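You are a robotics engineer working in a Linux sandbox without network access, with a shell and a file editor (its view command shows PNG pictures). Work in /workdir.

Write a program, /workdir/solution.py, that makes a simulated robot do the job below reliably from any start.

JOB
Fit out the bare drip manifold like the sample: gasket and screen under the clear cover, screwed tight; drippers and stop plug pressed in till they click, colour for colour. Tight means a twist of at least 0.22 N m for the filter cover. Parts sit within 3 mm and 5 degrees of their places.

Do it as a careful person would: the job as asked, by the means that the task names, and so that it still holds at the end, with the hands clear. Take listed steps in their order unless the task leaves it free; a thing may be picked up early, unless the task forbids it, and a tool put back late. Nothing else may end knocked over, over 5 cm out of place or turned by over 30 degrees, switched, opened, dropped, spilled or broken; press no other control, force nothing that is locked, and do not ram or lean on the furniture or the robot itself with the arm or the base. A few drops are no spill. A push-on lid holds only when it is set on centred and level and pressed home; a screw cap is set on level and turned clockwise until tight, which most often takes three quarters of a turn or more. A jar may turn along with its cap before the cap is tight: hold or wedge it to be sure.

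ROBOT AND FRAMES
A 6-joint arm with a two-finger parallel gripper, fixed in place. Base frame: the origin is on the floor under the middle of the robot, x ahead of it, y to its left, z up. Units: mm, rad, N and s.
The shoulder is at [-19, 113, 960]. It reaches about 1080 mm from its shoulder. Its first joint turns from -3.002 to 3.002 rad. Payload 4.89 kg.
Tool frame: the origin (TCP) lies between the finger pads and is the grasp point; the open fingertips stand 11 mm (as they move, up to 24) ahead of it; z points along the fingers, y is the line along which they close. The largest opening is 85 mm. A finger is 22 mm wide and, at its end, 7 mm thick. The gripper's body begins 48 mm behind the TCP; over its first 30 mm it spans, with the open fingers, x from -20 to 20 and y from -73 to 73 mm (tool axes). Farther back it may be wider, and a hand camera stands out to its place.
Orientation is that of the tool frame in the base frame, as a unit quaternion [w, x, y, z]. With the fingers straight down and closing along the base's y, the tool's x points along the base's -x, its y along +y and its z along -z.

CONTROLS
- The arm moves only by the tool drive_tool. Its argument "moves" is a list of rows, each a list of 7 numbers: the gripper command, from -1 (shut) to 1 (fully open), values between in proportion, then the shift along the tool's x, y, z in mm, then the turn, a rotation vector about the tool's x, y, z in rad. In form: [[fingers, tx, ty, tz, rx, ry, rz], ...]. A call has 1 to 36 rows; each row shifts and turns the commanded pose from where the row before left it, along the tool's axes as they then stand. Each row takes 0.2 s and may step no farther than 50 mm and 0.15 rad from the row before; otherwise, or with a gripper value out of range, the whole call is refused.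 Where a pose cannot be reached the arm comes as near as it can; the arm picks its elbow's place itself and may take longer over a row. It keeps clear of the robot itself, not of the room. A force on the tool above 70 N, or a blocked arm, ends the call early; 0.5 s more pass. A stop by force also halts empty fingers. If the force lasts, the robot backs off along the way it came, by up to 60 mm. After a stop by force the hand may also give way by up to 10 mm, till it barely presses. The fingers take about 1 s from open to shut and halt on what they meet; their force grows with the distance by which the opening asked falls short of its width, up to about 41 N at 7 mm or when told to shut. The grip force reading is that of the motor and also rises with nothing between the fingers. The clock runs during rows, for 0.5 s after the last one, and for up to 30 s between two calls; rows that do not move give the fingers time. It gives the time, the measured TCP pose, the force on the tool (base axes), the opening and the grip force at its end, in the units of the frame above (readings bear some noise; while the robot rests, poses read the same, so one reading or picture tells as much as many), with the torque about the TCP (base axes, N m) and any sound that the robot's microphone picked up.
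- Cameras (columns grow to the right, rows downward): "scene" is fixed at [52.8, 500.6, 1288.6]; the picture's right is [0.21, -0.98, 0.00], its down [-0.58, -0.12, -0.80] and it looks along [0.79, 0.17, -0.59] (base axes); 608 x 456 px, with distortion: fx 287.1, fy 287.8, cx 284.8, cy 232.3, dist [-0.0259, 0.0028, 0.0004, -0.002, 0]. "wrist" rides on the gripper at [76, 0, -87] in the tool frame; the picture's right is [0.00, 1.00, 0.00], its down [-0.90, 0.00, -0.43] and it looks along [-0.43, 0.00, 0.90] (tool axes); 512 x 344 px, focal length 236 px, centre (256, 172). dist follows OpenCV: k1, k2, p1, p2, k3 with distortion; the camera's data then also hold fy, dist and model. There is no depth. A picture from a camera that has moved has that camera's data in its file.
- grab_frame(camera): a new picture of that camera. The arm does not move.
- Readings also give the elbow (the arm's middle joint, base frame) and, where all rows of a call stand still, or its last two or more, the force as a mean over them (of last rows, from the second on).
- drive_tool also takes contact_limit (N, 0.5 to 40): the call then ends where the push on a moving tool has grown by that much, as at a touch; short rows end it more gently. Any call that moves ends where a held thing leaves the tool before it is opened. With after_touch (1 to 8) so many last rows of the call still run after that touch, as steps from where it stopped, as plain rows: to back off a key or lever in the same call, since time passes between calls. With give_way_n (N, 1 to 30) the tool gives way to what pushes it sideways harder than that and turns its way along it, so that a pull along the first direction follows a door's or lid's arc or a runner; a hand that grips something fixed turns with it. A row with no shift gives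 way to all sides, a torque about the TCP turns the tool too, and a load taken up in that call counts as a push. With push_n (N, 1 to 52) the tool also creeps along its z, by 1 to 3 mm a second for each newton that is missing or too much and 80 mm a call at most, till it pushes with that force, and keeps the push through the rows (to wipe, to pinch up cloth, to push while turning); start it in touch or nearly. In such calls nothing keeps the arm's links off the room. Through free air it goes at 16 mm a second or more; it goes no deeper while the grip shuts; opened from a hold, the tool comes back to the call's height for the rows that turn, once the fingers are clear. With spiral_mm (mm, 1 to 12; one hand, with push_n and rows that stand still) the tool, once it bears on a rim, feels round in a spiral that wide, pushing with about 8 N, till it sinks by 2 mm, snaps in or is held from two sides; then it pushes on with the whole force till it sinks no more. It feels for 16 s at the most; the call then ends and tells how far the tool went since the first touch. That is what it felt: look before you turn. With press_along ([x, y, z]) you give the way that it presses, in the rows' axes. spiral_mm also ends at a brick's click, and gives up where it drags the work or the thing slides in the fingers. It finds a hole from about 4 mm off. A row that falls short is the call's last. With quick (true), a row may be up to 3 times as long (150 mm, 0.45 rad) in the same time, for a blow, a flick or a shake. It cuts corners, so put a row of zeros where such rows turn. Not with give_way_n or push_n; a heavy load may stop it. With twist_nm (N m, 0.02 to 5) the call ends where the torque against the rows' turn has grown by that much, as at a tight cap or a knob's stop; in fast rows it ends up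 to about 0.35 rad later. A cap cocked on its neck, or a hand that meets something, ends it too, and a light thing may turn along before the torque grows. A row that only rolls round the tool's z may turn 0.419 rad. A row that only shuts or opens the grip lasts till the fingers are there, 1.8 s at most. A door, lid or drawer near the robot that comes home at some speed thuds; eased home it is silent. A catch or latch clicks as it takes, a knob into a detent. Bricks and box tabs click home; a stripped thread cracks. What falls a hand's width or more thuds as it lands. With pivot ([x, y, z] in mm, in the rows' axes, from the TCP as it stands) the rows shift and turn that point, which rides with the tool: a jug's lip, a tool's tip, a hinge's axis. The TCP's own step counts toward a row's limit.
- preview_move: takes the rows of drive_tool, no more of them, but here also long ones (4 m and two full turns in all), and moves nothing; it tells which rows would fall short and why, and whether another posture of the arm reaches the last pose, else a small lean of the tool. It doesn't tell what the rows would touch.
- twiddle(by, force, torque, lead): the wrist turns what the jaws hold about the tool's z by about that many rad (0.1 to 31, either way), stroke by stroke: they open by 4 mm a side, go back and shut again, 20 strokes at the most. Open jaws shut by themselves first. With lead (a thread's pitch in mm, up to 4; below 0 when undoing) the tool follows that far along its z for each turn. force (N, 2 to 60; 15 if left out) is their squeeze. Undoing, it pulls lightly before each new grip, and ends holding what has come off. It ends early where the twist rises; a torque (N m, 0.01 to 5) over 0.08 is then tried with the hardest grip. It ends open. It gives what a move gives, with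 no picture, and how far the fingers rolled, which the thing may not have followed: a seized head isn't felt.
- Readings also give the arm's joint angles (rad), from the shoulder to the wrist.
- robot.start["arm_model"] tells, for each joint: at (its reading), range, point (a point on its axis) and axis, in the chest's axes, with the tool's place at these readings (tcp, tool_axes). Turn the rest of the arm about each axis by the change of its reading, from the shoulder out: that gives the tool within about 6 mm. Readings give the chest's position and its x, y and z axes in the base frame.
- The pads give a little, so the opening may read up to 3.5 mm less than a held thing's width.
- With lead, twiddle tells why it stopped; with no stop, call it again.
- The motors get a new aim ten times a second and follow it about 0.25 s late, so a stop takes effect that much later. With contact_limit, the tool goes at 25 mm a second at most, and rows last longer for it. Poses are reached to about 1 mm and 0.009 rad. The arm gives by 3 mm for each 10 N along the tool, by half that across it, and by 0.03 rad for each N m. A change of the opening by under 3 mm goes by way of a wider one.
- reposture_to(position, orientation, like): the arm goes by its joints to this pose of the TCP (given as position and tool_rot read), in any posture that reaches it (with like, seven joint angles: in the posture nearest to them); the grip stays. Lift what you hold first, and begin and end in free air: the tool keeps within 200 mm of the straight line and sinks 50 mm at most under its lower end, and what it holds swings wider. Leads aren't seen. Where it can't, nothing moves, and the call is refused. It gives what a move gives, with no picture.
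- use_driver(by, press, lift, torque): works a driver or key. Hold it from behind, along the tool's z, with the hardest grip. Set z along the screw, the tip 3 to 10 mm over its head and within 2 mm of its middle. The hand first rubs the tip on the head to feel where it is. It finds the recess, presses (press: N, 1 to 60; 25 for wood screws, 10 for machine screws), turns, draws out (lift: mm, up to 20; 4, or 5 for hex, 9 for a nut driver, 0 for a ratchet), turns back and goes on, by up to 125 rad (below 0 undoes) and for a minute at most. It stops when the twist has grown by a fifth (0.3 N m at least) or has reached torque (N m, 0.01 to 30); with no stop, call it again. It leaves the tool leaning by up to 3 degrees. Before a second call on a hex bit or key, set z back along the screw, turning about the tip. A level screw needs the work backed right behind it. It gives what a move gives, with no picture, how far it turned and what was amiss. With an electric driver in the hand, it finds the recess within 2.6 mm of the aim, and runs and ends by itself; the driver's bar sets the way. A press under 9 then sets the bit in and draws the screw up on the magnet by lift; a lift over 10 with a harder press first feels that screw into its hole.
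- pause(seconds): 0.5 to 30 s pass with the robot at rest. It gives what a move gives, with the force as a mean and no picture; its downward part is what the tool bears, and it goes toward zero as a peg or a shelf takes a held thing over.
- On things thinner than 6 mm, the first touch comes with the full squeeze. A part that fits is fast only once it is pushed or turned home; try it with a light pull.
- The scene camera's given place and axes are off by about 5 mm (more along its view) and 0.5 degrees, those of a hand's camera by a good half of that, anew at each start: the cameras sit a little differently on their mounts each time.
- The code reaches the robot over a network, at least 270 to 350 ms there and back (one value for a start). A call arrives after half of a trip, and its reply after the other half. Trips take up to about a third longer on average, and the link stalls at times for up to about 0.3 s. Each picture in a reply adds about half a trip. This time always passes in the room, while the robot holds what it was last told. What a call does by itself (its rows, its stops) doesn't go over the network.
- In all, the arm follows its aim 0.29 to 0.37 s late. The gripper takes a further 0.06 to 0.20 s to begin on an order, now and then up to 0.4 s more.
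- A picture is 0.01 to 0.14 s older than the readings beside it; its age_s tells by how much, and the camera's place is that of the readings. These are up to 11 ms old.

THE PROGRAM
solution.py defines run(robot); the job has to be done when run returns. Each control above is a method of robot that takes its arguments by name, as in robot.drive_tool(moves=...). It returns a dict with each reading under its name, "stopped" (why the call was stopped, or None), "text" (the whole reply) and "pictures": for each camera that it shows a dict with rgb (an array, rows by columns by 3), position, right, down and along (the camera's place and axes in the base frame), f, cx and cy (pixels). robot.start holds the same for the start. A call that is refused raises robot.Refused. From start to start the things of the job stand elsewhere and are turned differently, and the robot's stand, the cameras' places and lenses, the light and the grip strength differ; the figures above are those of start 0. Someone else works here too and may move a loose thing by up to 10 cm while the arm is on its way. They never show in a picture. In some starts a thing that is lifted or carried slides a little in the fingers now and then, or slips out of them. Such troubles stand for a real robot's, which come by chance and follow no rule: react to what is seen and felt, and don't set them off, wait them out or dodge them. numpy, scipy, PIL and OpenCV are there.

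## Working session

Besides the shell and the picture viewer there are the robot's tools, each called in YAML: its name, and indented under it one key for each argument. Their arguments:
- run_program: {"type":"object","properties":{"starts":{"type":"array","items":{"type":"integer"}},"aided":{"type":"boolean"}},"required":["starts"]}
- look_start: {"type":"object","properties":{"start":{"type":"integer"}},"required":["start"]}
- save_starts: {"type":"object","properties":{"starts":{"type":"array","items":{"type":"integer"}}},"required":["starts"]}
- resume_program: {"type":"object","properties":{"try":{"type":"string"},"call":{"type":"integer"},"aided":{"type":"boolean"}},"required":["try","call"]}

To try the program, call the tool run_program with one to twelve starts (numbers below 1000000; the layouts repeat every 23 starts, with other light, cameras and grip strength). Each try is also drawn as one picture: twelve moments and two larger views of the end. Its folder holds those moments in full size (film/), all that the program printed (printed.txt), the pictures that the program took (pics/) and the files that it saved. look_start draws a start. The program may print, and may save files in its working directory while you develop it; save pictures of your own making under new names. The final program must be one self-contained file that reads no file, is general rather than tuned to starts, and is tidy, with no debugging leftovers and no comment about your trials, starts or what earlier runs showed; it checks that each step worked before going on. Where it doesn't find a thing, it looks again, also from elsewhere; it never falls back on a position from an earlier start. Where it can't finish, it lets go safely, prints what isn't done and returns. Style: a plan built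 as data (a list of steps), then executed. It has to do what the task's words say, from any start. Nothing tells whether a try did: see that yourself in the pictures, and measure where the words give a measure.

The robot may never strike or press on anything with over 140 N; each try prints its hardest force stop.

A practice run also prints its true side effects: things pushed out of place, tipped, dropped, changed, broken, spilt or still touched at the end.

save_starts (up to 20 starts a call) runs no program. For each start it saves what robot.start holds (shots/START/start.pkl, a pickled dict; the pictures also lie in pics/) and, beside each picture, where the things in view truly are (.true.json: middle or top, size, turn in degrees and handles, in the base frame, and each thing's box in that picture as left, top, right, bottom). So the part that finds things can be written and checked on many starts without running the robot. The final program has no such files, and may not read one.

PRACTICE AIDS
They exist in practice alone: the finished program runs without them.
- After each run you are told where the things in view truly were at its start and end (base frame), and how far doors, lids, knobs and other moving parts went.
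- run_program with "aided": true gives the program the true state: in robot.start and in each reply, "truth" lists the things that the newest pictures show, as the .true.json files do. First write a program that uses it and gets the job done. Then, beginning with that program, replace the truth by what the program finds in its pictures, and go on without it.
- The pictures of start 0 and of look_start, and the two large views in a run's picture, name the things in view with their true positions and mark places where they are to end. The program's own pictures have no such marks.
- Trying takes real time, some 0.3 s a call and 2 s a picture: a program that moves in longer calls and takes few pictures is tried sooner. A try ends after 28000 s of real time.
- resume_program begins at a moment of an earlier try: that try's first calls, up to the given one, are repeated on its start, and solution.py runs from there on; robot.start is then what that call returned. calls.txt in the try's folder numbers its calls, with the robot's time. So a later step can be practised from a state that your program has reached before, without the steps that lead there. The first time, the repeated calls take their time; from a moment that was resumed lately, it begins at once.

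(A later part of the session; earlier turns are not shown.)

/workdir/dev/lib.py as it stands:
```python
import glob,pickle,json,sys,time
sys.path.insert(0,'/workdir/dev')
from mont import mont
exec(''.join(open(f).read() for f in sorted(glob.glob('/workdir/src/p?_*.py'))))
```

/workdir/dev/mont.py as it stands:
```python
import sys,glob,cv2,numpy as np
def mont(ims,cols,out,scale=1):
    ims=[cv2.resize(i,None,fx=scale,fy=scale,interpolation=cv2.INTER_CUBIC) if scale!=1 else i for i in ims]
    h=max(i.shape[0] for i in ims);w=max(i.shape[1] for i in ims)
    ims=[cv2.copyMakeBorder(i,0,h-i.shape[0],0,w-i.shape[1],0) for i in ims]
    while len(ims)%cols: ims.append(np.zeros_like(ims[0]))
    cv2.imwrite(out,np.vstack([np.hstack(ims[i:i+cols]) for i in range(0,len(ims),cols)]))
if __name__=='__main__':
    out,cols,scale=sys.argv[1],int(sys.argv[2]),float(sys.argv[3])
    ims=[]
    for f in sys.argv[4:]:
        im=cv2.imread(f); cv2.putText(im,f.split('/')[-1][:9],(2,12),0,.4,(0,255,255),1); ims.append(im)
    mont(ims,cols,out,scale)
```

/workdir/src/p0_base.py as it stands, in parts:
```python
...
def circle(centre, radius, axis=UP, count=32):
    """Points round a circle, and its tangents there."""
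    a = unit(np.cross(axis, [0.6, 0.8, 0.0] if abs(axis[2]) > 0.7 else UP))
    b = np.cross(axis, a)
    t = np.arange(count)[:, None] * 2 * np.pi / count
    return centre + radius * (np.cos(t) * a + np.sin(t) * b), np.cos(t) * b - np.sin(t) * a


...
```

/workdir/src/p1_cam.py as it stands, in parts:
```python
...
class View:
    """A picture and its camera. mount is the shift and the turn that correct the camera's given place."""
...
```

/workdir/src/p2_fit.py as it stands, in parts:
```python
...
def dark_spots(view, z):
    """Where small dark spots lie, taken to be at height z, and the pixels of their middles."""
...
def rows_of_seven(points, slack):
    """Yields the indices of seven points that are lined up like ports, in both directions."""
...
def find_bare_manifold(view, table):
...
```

run_program:
  starts: [35,36,37,38,39,40,41,42,43,44,45]
  aided: true

```text
start 35: the program ran to its end; ended at 71 s after 42 calls; force stops 0; side effects: none; picture: runs/015_start35/film.png
truly, at the start (base frame, mm): bare drip manifold middle [488.0, 595.0, 764.0], turned 1.0 degrees; gasket middle [297.0, 503.0, 754.0], turned -93.0 degrees; filter screen middle [361.0, 469.0, 769.0], turned -87.0 degrees; filter cover middle [287.0, 600.0, 770.0], turned -5.0 degrees; dripper middle [735.0, 525.0, 758.0], turned 41.0 degrees; dripper middle [657.0, 669.0, 758.0], turned -66.0 degrees; stop plug middle [622.0, 474.0, 752.0], turned -130.0 degrees; dripper middle [361.0, 516.0, 762.0], turned -90.0 degrees; dripper middle [651.0, 551.0, 758.0], turned 168.0 degrees; dripper middle [505.0, 515.0, 762.0], turned -90.0 degrees; dripper middle [332.0, 657.0, 758.0], turned 22.0 degrees; gasket rest middle [297.0, 503.0, 746.0], turned -3.0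 degrees
truly, at the end (base frame, mm): bare drip manifold middle [488.0, 595.0, 764.0], turned 1.0 degrees; gasket middle [297.0, 503.0, 754.0], turned -93.0 degrees; filter screen middle [361.0, 469.0, 769.0], turned -87.0 degrees; filter cover middle [287.0, 600.0, 770.0], turned -5.0 degrees; dripper middle [735.0, 525.0, 758.0], turned 41.0 degrees; dripper middle [657.0, 669.0, 758.0], turned -66.0 degrees; dripper middle [361.0, 516.0, 762.0], turned -90.0 degrees; dripper middle [651.0, 551.0, 758.0], turned 168.0 degrees; dripper middle [332.0, 657.0, 758.0], turned 22.0 degrees; mouldy soil block middle [340.0, 770.0, 761.0], turned -70.0 degrees; sample drip manifold middle [480.0, 695.0, 789.0], turned 0.0 degrees; plastic plant pot middle [290.0, 910.0, 785.0], turned -90.0 degrees; gasket rest middle [297.0, 503.0, 746.0], turned -3.0 degrees; vermiculite cup middle [430.0, 900.0, 783.0], turned -90.0 degrees; dripper holder middle [469.0, 516.0, 747.0], turned 0.0 degrees; plastic plant pot middle [300.0, 1050.0, 785.0], turned -90.0 degrees
found 2 Frame(origin=array([395.34738442, 592.07021338, 743.48312017]), yaw=np.float64(0.01801965779439436))
mount [-2.9916e+00 -4.6520e-01  3.2123e+00  1.4000e-03  5.4000e-03 -2.8000e-03] Frame(origin=array([397.65039274, 591.3491777 , 739.39514301]), yaw=np.float64(0.0228004688001957))
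70.1

start 36: the program ran to its end; ended at 74 s after 45 calls; force stops 0; side effects: none; picture: runs/015_start36/film.png
truly, at the start (base frame, mm): bare drip manifold middle [269.0, 646.0, 764.0], turned 92.0 degrees; gasket middle [330.0, 438.0, 754.0], turned 0.0 degrees; filter screen middle [387.0, 441.0, 769.0], turned 79.0 degrees; filter cover middle [83.0, 418.0, 770.0], turned -16.0 degrees; dripper middle [346.0, 821.0, 758.0], turned 31.0 degrees; dripper middle [244.0, 830.0, 758.0], turned -80.0 degrees; stop plug middle [302.0, 852.0, 752.0], turned 143.0 degrees; dripper middle [274.0, 480.0, 758.0], turned -158.0 degrees; dripper middle [347.0, 594.0, 762.0], turned 0.0 degrees; dripper middle [392.0, 709.0, 758.0], turned -168.0 degrees; dripper middle [388.0, 516.0, 758.0], turned -164.0 degrees; plastic plant pot middle [-60.0, 440.0, 785.0], turned 0.0 degrees; vermiculite cup middle [-50.0, 580.0, 783.0], turned 0.0 degrees; plastic plant pot middle [-200.0, 450.0, 785.0], turned 0.0 degrees; mouldy soil block middle [80.0, 490.0, 761.0], turned 20.0 degrees; plant label middle [-208.0, 666.0, 741.0], turned 3.0 degrees
truly, at the end (base frame, mm): bare drip manifold middle [269.0, 646.0, 764.0], turned 92.0 degrees; gasket middle [330.0, 438.0, 754.0], turned 0.0 degrees; filter screen middle [387.0, 441.0, 769.0], turned 79.0 degrees; filter cover middle [83.0, 418.0, 770.0], turned -16.0 degrees; dripper middle [346.0, 821.0, 758.0], turned 31.0 degrees; dripper middle [244.0, 830.0, 758.0], turned -80.0 degrees; stop plug middle [302.0, 852.0, 752.0], turned 143.0 degrees; dripper middle [274.0, 480.0, 758.0], turned -158.0 degrees; dripper middle [347.0, 594.0, 762.0], turned 0.0 degrees; dripper middle [392.0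, 709.0, 758.0], turned -168.0 degrees; dripper middle [388.0, 516.0, 758.0], turned -164.0 degrees; mouldy soil block middle [80.0, 490.0, 761.0], turned 20.0 degrees; plastic plant pot middle [-60.0, 440.0, 785.0], turned 0.0 degrees; sample drip manifold middle [155.0, 630.0, 789.0], turned 90.0 degrees; gasket rest middle [330.0, 438.0, 746.0], turned 90.0 degrees; vermiculite cup middle [-50.0, 580.0, 783.0], turned 0.0 degrees
found 3 Frame(origin=array([271.50048637, 555.58427927, 738.64653697]), yaw=np.float64(1.6039364121572088))
mount [-3.3892e+00 -6.0000e-04 -1.6935e+00  1.5300e-02  1.0000e-03  3.3700e-02] Frame(origin=array([273.22120067, 556.37614723, 740.41116369]), yaw=np.float64(1.5724124944933593))
72.8

start 37: the program ran to its end; ended at 160 s after 91 calls; force stops 0; side effects: none; picture: runs/015_start37/film.png
truly, at the start (base frame, mm): bare drip manifold middle [398.0, 818.0, 764.0], turned 47.0 degrees; gasket middle [307.0, 603.0, 754.0], turned -49.0 degrees; filter screen middle [197.0, 650.0, 769.0], turned 31.0 degrees; filter cover middle [182.0, 734.0, 770.0], turned 157.0 degrees; dripper middle [354.0, 653.0, 762.0], turned -46.0 degrees; dripper middle [406.0, 702.0, 762.0], turned -46.0 degrees
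truly, at the end (base frame, mm): bare drip manifold middle [398.0, 818.0, 764.0], turned 47.0 degrees; filter screen middle [197.0, 650.0, 769.0], turned 31.0 degrees; filter cover middle [182.0, 734.0, 770.0], turned 157.0 degrees; dripper middle [354.0, 653.0, 762.0], turned -46.0 degrees; dripper middle [406.0, 702.0, 762.0], turned -46.0 degrees; dripper middle [458.0, 752.0, 762.0], turned -46.0 degrees; dripper middle [438.0, 668.0, 758.0], turned 58.0 degrees; mouldy soil block middle [156.0, 820.0, 761.0], turned -25.0 degrees; plastic plant pot middle [21.0, 884.0, 785.0], turned -45.0 degrees; sample drip manifold middle [308.0, 866.0, 789.0], turned 45.0 degrees; vermiculite cup middle [127.0, 976.0, 783.0], turned -45.0 degrees; gasket rest middle [307.0, 603.0, 746.0], turned 41.0 degrees; dripper holder middle [432.0, 727.0, 747.0], turned 44.0 degrees; plastic plant pot middle [-71.0, 990.0, 785.0], turned -45.0 degrees; seed dish middle [226.0, 1103.0, 753.0], turned -45.0 degrees
found 18 Frame(origin=array([334.8550089 , 748.75357137, 740.4727147 ]), yaw=np.float64(0.8234051250728279))
mount [-0.4582  1.7378  1.9557  0.0073 -0.0118  0.0103] Frame(origin=array([337.10056091, 749.02193379, 739.73398855]), yaw=np.float64(0.8088895323915761))
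159.2

start 38: the program ran to its end; ended at 63 s after 39 calls; force stops 0; side effects: none; picture: runs/015_start38/film.png
truly, at the start (base frame, mm): bare drip manifold middle [275.0, 821.0, 764.0], turned 44.0 degrees; gasket middle [174.0, 648.0, 754.0], turned -42.0 degrees; filter screen middle [100.0, 660.0, 769.0], turned -138.0 degrees; filter cover middle [82.0, 723.0, 770.0], turned 57.0 degrees; dripper middle [337.0, 766.0, 762.0], turned -45.0 degrees; dripper middle [414.0, 842.0, 762.0], turned -45.0 degrees; stop plug middle [489.0, 897.0, 752.0], turned -37.0 degrees; dripper middle [302.0, 672.0, 758.0], turned 56.0 degrees; dripper middle [251.0, 637.0, 758.0], turned -49.0 degrees; dripper middle [363.0, 791.0, 762.0], turned -45.0 degrees; dripper middle [286.0, 715.0, 762.0], turned -45.0 degrees; gasket rest middle [174.0, 648.0, 746.0], turned 48.0 degrees; mouldy soil block middle [49.0, 856.0, 761.0], turned -25.0 degrees
truly, at the end (base frame, mm): bare drip manifold middle [275.0, 821.0, 764.0], turned 44.0 degrees; gasket middle [174.0, 648.0, 754.0], turned -42.0 degrees; filter screen middle [100.0, 660.0, 769.0], turned -138.0 degrees; filter cover middle [82.0, 723.0, 770.0], turned 57.0 degrees; dripper middle [337.0, 766.0, 762.0], turned -45.0 degrees; dripper middle [414.0, 842.0, 762.0], turned -45.0 degrees; stop plug middle [489.0, 897.0, 752.0], turned -37.0 degrees; dripper middle [302.0, 672.0, 758.0], turned 56.0 degrees; dripper middle [251.0, 637.0, 758.0], turned -49.0 degrees; dripper middle [363.0, 791.0, 762.0], turned -45.0 degrees; dripper middle [286.0, 715.0, 762.0], turned -45.0 degrees; mouldy soil block middle [49.0, 856.0, 761.0], turned -25.0 degrees; plastic plant pot middle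 [-85.0, 919.0, 785.0], turned -45.0 degrees; gasket rest middle [174.0, 648.0, 746.0], turned 48.0 degrees; sample drip manifold middle [202.0, 902.0, 789.0], turned 45.0 degrees; vermiculite cup middle [21.0, 1011.0, 783.0], turned -45.0 degrees
found 1 Frame(origin=array([212.07513999, 754.24486438, 742.15197977]), yaw=np.float64(0.7683998837759356))
mount [-1.8803e+00 -8.3630e-01  2.7032e+00  1.0000e-03  3.6000e-03  3.0000e-03] Frame(origin=array([211.90790952, 754.96160031, 739.43044599]), yaw=np.float64(0.766332242548723))
62.2

start 39: the program ran to its end; ended at 56 s after 39 calls; force stops 0; side effects: none; picture: runs/015_start39/film.png
truly, at the start (base frame, mm): bare drip manifold middle [764.0, -73.0, 764.0], turned -41.0 degrees; gasket middle [585.0, -6.0, 754.0], turned -128.0 degrees; filter screen middle [770.0, 247.0, 769.0], turned 125.0 degrees; filter cover middle [624.0, 102.0, 770.0], turned -147.0 degrees; dripper middle [838.0, -275.0, 758.0], turned -17.0 degrees; dripper middle [913.0, -205.0, 758.0], turned 33.0 degrees; stop plug middle [758.0, -180.0, 756.0], turned -135.0 degrees; dripper middle [631.0, -53.0, 762.0], turned -135.0 degrees; dripper middle [682.0, -104.0, 762.0], turned -135.0 degrees; dripper middle [689.0, -177.0, 758.0], turned -51.0 degrees; dripper middle [671.0, 69.0, 758.0], turned -6.0 degrees; dripper holder middle [707.0, -129.0, 747.0], turned -45.0 degrees; gasket rest middle [585.0, -6.0, 746.0], turned -38.0 degrees
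truly, at the end (base frame, mm): bare drip manifold middle [764.0, -73.0, 764.0], turned -41.0 degrees; gasket middle [585.0, -6.0, 754.0], turned -128.0 degrees; filter screen middle [770.0, 247.0, 769.0], turned 125.0 degrees; filter cover middle [624.0, 102.0, 770.0], turned -147.0 degrees; stop plug middle [758.0, -180.0, 756.0], turned -135.0 degrees; dripper middle [631.0, -53.0, 762.0], turned -135.0 degrees; dripper middle [682.0, -104.0, 762.0], turned -135.0 degrees; dripper middle [689.0, -177.0, 758.0], turned -51.0 degrees; dripper middle [671.0, 69.0, 758.0], turned -6.0 degrees; mouldy soil block middle [785.0, 163.0, 761.0], turned -115.0 degrees; sample drip manifold middle [831.0, 11.0, 789.0], turned -45.0 degrees; plastic plant pot middle [848.0, 297.0, 785.0], turned -135.0 degrees; gasket rest middle [585.0, -6.0, 746.0], turned -38.0 degrees; vermiculite cup middle [940.0, 191.0, 783.0], turned -135.0 degrees; dripper holder middle [707.0, -129.0, 747.0], turned -45.0 degrees; plastic plant pot middle [955.0, 389.0, 785.0], turned -135.0 degrees
found 1 Frame(origin=array([693.7825389 , -15.13177426, 738.59219771]), yaw=np.float64(-0.7144129133793609))
mount [ 0.9367  0.2445 -0.547   0.0027 -0.0032  0.0087] Frame(origin=array([693.9490539 , -14.62482972, 739.44118314]), yaw=np.float64(-0.724133617875238))
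55.9

start 40: the program ran to its end; ended at 56 s after 39 calls; force stops 0; side effects: none; picture: runs/015_start40/film.png
truly, at the start (base frame, mm): bare drip manifold middle [386.0, -585.0, 764.0], turned -86.0 degrees; gasket middle [303.0, -379.0, 754.0], turned -174.0 degrees; filter screen middle [389.0, -428.0, 769.0], turned -121.0 degrees; filter cover middle [561.0, -346.0, 770.0], turned -154.0 degrees; dripper middle [303.0, -580.0, 762.0], turned 180.0 degrees; dripper middle [283.0, -763.0, 758.0], turned 42.0 degrees; stop plug middle [328.0, -823.0, 752.0], turned 16.0 degrees; dripper middle [303.0, -472.0, 762.0], turned 180.0 degrees; dripper middle [261.0, -518.0, 758.0], turned 88.0 degrees; dripper middle [303.0, -616.0, 762.0], turned 180.0 degrees; dripper middle [303.0, -508.0, 762.0], turned 180.0 degrees; mouldy soil block middle [570.0, -440.0, 761.0], turned -160.0 degrees; sample drip manifold middle [495.0, -580.0, 789.0], turned -90.0 degrees; gasket rest middle [303.0, -379.0, 746.0], turned -84.0 degrees; plastic plant pot middle [710.0, -390.0, 785.0], turned 180.0 degrees; dripper holder middle [303.0, -580.0, 747.0], turned -90.0 degrees
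truly, at the end (base frame, mm): bare drip manifold middle [386.0, -585.0, 764.0], turned -86.0 degrees; gasket middle [303.0, -379.0, 754.0], turned -174.0 degrees; filter screen middle [389.0, -428.0, 769.0], turned -121.0 degrees; filter cover middle [561.0, -346.0, 770.0], turned -154.0 degrees; dripper middle [303.0, -580.0, 762.0], turned 180.0 degrees; dripper middle [283.0, -763.0, 758.0], turned 42.0 degrees; stop plug middle [328.0, -823.0, 752.0], turned 16.0 degrees; dripper middle [303.0, -472.0, 762.0], turned 180.0 degrees; dripper middle [261.0, -518.0, 758.0], turned 88.0 degrees; dripper middle [303.0, -616.0, 762.0], turned 180.0 degrees; dripper middle [303.0, -508.0, 762.0], turned 180.0 degrees; mouldy soil block middle [570.0, -440.0, 761.0], turned -160.0 degrees; sample drip manifold middle [495.0, -580.0, 789.0], turned -90.0 degrees; gasket rest middle [303.0, -379.0, 746.0], turned -84.0 degrees; plastic plant pot middle [710.0, -390.0, 785.0], turned 180.0 degrees; vermiculite cup middle [700.0, -530.0, 783.0], turned 180.0 degrees
found 1 Frame(origin=array([ 375.9421444 , -497.7910201 ,  744.25157007]), yaw=np.float64(-1.5061817620889582))
mount [-8.5600e-02  2.9442e+00  4.9234e+00  4.1000e-03 -1.0000e-03 -3.0000e-04] Frame(origin=array([ 377.83084995, -497.07555479,  739.52615826]), yaw=np.float64(-1.5071210557225916))
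55.7

start 41: the program ran to its end; ended at 62 s after 39 calls; force stops 0; side effects: none; picture: runs/015_start41/film.png
truly, at the start (base frame, mm): bare drip manifold middle [280.0, 687.0, 764.0], turned -1.0 degrees; gasket middle [93.0, 688.0, 754.0], turned -75.0 degrees; filter screen middle [61.0, 612.0, 769.0], turned -163.0 degrees; filter cover middle [110.0, 788.0, 770.0], turned 88.0 degrees; dripper middle [488.0, 703.0, 758.0], turned -137.0 degrees; dripper middle [489.0, 602.0, 758.0], turned 151.0 degrees; stop plug middle [350.0, 612.0, 756.0], turned -90.0 degrees; dripper middle [347.0, 568.0, 758.0], turned 22.0 degrees; dripper middle [449.0, 636.0, 758.0], turned 38.0 degrees; dripper middle [279.0, 562.0, 758.0], turned -24.0 degrees; dripper middle [127.0, 614.0, 758.0], turned 81.0 degrees; dripper holder middle [278.0, 612.0, 747.0], turned 0.0 degrees; gasket rest middle [93.0, 688.0, 746.0], turned 15.0 degrees; sample drip manifold middle [280.0, 795.0, 789.0], turned 0.0 degrees
truly, at the end (base frame, mm): bare drip manifold middle [280.0, 687.0, 764.0], turned -1.0 degrees; gasket middle [93.0, 688.0, 754.0], turned -75.0 degrees; filter screen middle [61.0, 612.0, 769.0], turned -163.0 degrees; filter cover middle [110.0, 788.0, 770.0], turned 88.0 degrees; dripper middle [488.0, 703.0, 758.0], turned -137.0 degrees; dripper middle [489.0, 602.0, 758.0], turned 151.0 degrees; dripper middle [347.0, 568.0, 758.0], turned 22.0 degrees; dripper middle [449.0, 636.0, 758.0], turned 38.0 degrees; dripper middle [279.0, 562.0, 758.0], turned -24.0 degrees; dripper middle [127.0, 614.0, 758.0], turned 81.0 degrees; mouldy soil block middle [140.0, 870.0, 761.0], turned -70.0 degrees; sample drip manifold middle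 [280.0, 795.0, 789.0], turned 0.0 degrees; gasket rest middle [93.0, 688.0, 746.0], turned 15.0 degrees; plastic plant pot middle [90.0, 1010.0, 785.0], turned -90.0 degrees; vermiculite cup middle [230.0, 1000.0, 783.0], turned -90.0 degrees; dripper holder middle [278.0, 612.0, 747.0], turned 0.0 degrees
found 1 Frame(origin=array([191.02739954, 686.33681907, 736.48760879]), yaw=np.float64(-0.010715486324436727))
mount [ 1.5159e+00  1.2999e+00 -2.7254e+00  1.0000e-03 -4.1000e-03  2.2000e-03] Frame(origin=array([190.34442229, 687.16941135, 739.34218073]), yaw=np.float64(-0.014646433029263465))
61.4

start 42: the program ran to its end; ended at 59 s after 39 calls; force stops 0; side effects: none; picture: runs/015_start42/film.png
truly, at the start (base frame, mm): bare drip manifold middle [323.0, 736.0, 764.0], turned 45.0 degrees; gasket middle [232.0, 538.0, 754.0], turned -36.0 degrees; filter screen middle [204.0, 617.0, 769.0], turned 25.0 degrees; filter cover middle [30.0, 664.0, 770.0], turned 78.0 degrees; dripper middle [343.0, 579.0, 758.0], turned -53.0 degrees; dripper middle [476.0, 903.0, 758.0], turned 31.0 degrees; stop plug middle [430.0, 856.0, 752.0], turned -160.0 degrees; dripper middle [292.0, 590.0, 762.0], turned -45.0 degrees; dripper middle [385.0, 619.0, 758.0], turned -112.0 degrees; dripper middle [513.0, 792.0, 758.0], turned -47.0 degrees; dripper middle [317.0, 616.0, 762.0], turned -45.0 degrees; gasket rest middle [232.0, 538.0, 746.0], turned 54.0 degrees; dripper holder middle [368.0, 667.0, 747.0], turned 45.0 degrees; sample drip manifold middle [237.0, 795.0, 789.0], turned 45.0 degrees; mouldy soil block middle [85.0, 750.0, 761.0], turned -25.0 degrees
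truly, at the end (base frame, mm): bare drip manifold middle [323.0, 736.0, 764.0], turned 45.0 degrees; gasket middle [232.0, 538.0, 754.0], turned -36.0 degrees; filter screen middle [204.0, 617.0, 769.0], turned 25.0 degrees; filter cover middle [30.0, 664.0, 770.0], turned 78.0 degrees; dripper middle [476.0, 903.0, 758.0], turned 31.0 degrees; stop plug middle [430.0, 856.0, 752.0], turned -160.0 degrees; dripper middle [385.0, 619.0, 758.0], turned -112.0 degrees; dripper middle [513.0, 792.0, 758.0], turned -47.0 degrees; dripper middle [317.0, 616.0, 762.0], turned -45.0 degrees; mouldy soil block middle [85.0, 750.0, 761.0], turned -25.0 degrees; plastic plant pot middle [-49.0, 813.0, 785.0], turned -45.0 degrees; sample drip manifold middle [237.0, 795.0, 789.0], turned 45.0 degrees; vermiculite cup middle [57.0, 905.0, 783.0], turned -45.0 degrees; gasket rest middle [232.0, 538.0, 746.0], turned 54.0 degrees; dripper holder middle [368.0, 667.0, 747.0], turned 45.0 degrees; plastic plant pot middle [-141.0, 919.0, 785.0], turned -45.0 degrees
found 1 Frame(origin=array([259.40373401, 670.65197418, 739.31396382]), yaw=np.float64(0.7836398265875002))
mount [ 2.295   1.0611 -0.0305  0.0088 -0.0066  0.0093] Frame(origin=array([260.00233144, 669.728311  , 739.75736626]), yaw=np.float64(0.7738172539152849))
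58.4

start 43: the program ran to its end; ended at 60 s after 39 calls; force stops 0; side effects: none; picture: runs/015_start43/film.png
truly, at the start (base frame, mm): bare drip manifold middle [310.0, 722.0, 764.0], turned 45.0 degrees; gasket middle [223.0, 530.0, 754.0], turned -41.0 degrees; filter screen middle [52.0, 701.0, 769.0], turned 42.0 degrees; filter cover middle [136.0, 597.0, 770.0], turned 96.0 degrees; dripper middle [348.0, 655.0, 762.0], turned -46.0 degrees; dripper middle [472.0, 805.0, 758.0], turned -134.0 degrees; stop plug middle [501.0, 845.0, 752.0], turned 131.0 degrees; dripper middle [516.0, 799.0, 758.0], turned -53.0 degrees; dripper middle [322.0, 630.0, 762.0], turned -46.0 degrees; dripper middle [374.0, 680.0, 762.0], turned -46.0 degrees; dripper middle [297.0, 604.0, 762.0], turned -46.0 degrees; plastic plant pot middle [-49.0, 813.0, 785.0], turned -45.0 degrees
truly, at the end (base frame, mm): bare drip manifold middle [310.0, 722.0, 764.0], turned 45.0 degrees; gasket middle [223.0, 530.0, 754.0], turned -41.0 degrees; filter screen middle [52.0, 701.0, 769.0], turned 42.0 degrees; filter cover middle [136.0, 597.0, 770.0], turned 96.0 degrees; dripper middle [348.0, 655.0, 762.0], turned -46.0 degrees; dripper middle [472.0, 805.0, 758.0], turned -134.0 degrees; stop plug middle [501.0, 845.0, 752.0], turned 131.0 degrees; dripper middle [516.0, 799.0, 758.0], turned -53.0 degrees; dripper middle [322.0, 630.0, 762.0], turned -46.0 degrees; dripper middle [374.0, 680.0, 762.0], turned -46.0 degrees; dripper middle [297.0, 604.0, 762.0], turned -46.0 degrees; mouldy soil block middle [85.0, 750.0, 761.0], turned -25.0 degrees; plastic plant pot middle [-49.0, 813.0, 785.0], turned -45.0 degrees; sample drip manifold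 middle [237.0, 795.0, 789.0], turned 45.0 degrees; gasket rest middle [223.0, 530.0, 746.0], turned 49.0 degrees; vermiculite cup middle [57.0, 905.0, 783.0], turned -45.0 degrees
found 1 Frame(origin=array([245.19737862, 656.89333973, 732.82613444]), yaw=np.float64(0.7886201446087643))
mount [ 1.9130e-01 -1.9862e+00 -6.9409e+00  4.0000e-03  1.4000e-03  1.1000e-03] Frame(origin=array([248.89815948, 655.01962905, 739.54107987]), yaw=np.float64(0.7878300560646622))
58.9

start 44: the program ran to its end; ended at 61 s after 39 calls; force stops 0; side effects: none; picture: runs/015_start44/film.png
truly, at the start (base frame, mm): bare drip manifold middle [280.0, 691.0, 764.0], turned 0.0 degrees; gasket middle [74.0, 627.0, 754.0], turned -90.0 degrees; filter screen middle [115.0, 689.0, 769.0], turned -75.0 degrees; filter cover middle [97.0, 770.0, 770.0], turned -123.0 degrees; dripper middle [511.0, 733.0, 758.0], turned -26.0 degrees; dripper middle [470.0, 704.0, 758.0], turned -90.0 degrees; stop plug middle [431.0, 719.0, 752.0], turned -8.0 degrees; dripper middle [135.0, 564.0, 758.0], turned -134.0 degrees; dripper middle [494.0, 633.0, 758.0], turned -129.0 degrees; dripper middle [313.0, 613.0, 762.0], turned -92.0 degrees; dripper middle [274.0, 567.0, 758.0], turned -100.0 degrees
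truly, at the end (base frame, mm): bare drip manifold middle [280.0, 691.0, 764.0], turned 0.0 degrees; gasket middle [74.0, 627.0, 754.0], turned -90.0 degrees; filter screen middle [115.0, 689.0, 769.0], turned -75.0 degrees; filter cover middle [97.0, 770.0, 770.0], turned -123.0 degrees; dripper middle [511.0, 733.0, 758.0], turned -26.0 degrees; dripper middle [135.0, 564.0, 758.0], turned -134.0 degrees; mouldy soil block middle [140.0, 870.0, 761.0], turned -70.0 degrees; sample drip manifold middle [280.0, 795.0, 789.0], turned 0.0 degrees; plastic plant pot middle [90.0, 1010.0, 785.0], turned -90.0 degrees; vermiculite cup middle [230.0, 1000.0, 783.0], turned -90.0 degrees; gasket rest middle [74.0, 627.0, 746.0], turned 0.0 degrees; dripper holder middle [277.0, 614.0, 747.0], turned -2.0 degrees; plastic plant pot middle [100.0, 1150.0, 785.0], turned -90.0 degrees; seed dish middle [390.0, 1020.0, 753.0], turned -90.0 degrees; plant label middle [316.0, 1158.0, 741.0], turned -87.0 degrees
found 1 Frame(origin=array([190.40441977, 690.79860904, 736.47802456]), yaw=np.float64(-0.0035327608886914926))
mount [ 8.1800e-01  3.5290e-01 -2.8404e+00  7.9000e-03  2.5000e-03  2.2000e-03] Frame(origin=array([191.44124477, 687.85229571, 739.70949029]), yaw=np.float64(-0.005061041918240947))
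60.0

start 45: the program ran to its end; ended at 65 s after 42 calls; force stops 0; side effects: none; picture: runs/015_start45/film.png
truly, at the start (base frame, mm): bare drip manifold middle [691.0, -280.0, 764.0], turned -90.0 degrees; gasket middle [621.0, -92.0, 754.0], turned -179.0 degrees; filter screen middle [902.0, -80.0, 769.0], turned -64.0 degrees; filter cover middle [789.0, -106.0, 770.0], turned -144.0 degrees; dripper middle [602.0, -165.0, 762.0], turned -176.0 degrees; dripper middle [688.0, -123.0, 758.0], turned -67.0 degrees; gasket rest middle [621.0, -92.0, 746.0], turned -89.0 degrees
truly, at the end (base frame, mm): bare drip manifold middle [691.0, -280.0, 764.0], turned -90.0 degrees; gasket middle [621.0, -92.0, 754.0], turned -179.0 degrees; filter screen middle [902.0, -80.0, 769.0], turned -64.0 degrees; filter cover middle [789.0, -106.0, 770.0], turned -144.0 degrees; dripper middle [602.0, -165.0, 762.0], turned -176.0 degrees; dripper middle [688.0, -123.0, 758.0], turned -67.0 degrees; mouldy soil block middle [870.0, -140.0, 761.0], turned -160.0 degrees; sample drip manifold middle [795.0, -280.0, 789.0], turned -90.0 degrees; plastic plant pot middle [1010.0, -90.0, 785.0], turned 180.0 degrees; vermiculite cup middle [1000.0, -230.0, 783.0], turned 180.0 degrees; gasket rest middle [621.0, -92.0, 746.0], turned -89.0 degrees; dripper holder middle [610.0, -273.0, 747.0], turned -86.0 degrees; plastic plant pot middle [1150.0, -100.0, 785.0], turned 180.0 degrees; seed dish middle [1020.0, -390.0, 753.0], turned 180.0 degrees; plant label middle [1158.0, -316.0, 741.0], turned -177.0 degrees
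found 2 Frame(origin=array([ 693.14488809, -190.81712161,  738.75892256]), yaw=np.float64(-1.5743036283420957))
mount [ 7.2120e-01 -1.7050e+00 -2.1264e+00  5.5000e-03  9.0000e-04  1.3000e-03] Frame(origin=array([ 690.06280033, -189.35758346,  739.40888746]), yaw=np.float64(-1.5743004126914246))
64.7
```

```bash
cd /workdir/dev; cat > t2.py <<'E'
from lib import *
ims=[]
for r,idx in (('015_start37',(0,1,17)),('015_start36',(0,3,4)),('014_start27',(0,1,5)),('014_start24',(0,1,4))):
    D=pickle.load(open(f'../runs/{r}/log.pkl','rb'))
    for i in idx:
        p,w,t=D['log'][i]; v=View(p,None,w); pts,px=dark_spots(v,774)
        im=p['rgb'][...,::-1].copy()
        for q in px: cv2.circle(im,tuple(int(round(a)) for a in q),6,(0,255,0),1)
        print(r,i,len(px),len(list(rows_of_seven(pts,.15))),find_bare_manifold(v,740))
        ims.append(im)
mont(ims,3,'/workdir/v/a.png')
E
python3 t2.py
```

```text
015_start37 0 142 0 None
015_start37 1 149 0 None
015_start37 17 146 2 Frame(origin=array([334.8550089 , 748.75357137, 740.4727147 ]), yaw=np.float64(0.8234051250728279))
015_start36 0 83 0 None
015_start36 3 121 2 Frame(origin=array([274.50748624, 552.86491884, 738.45718637]), yaw=np.float64(1.6055953988973306))
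015_start36 4 106 4 Frame(origin=array([269.76426053, 580.96822261, 740.49719428]), yaw=np.float64(1.5891393094102502))
014_start27 0 45 0 None
014_start27 1 58 0 None
014_start27 5 121 2 Frame(origin=array([545.25564462, 641.77401555, 737.66433628]), yaw=np.float64(-0.8395486418494512))
014_start24 0 140 0 None
014_start24 1 130 0 None
014_start24 4 104 2 Frame(origin=array([228.95522436, 705.21956669, 735.32017408]), yaw=np.float64(0.8279087488103036))
```

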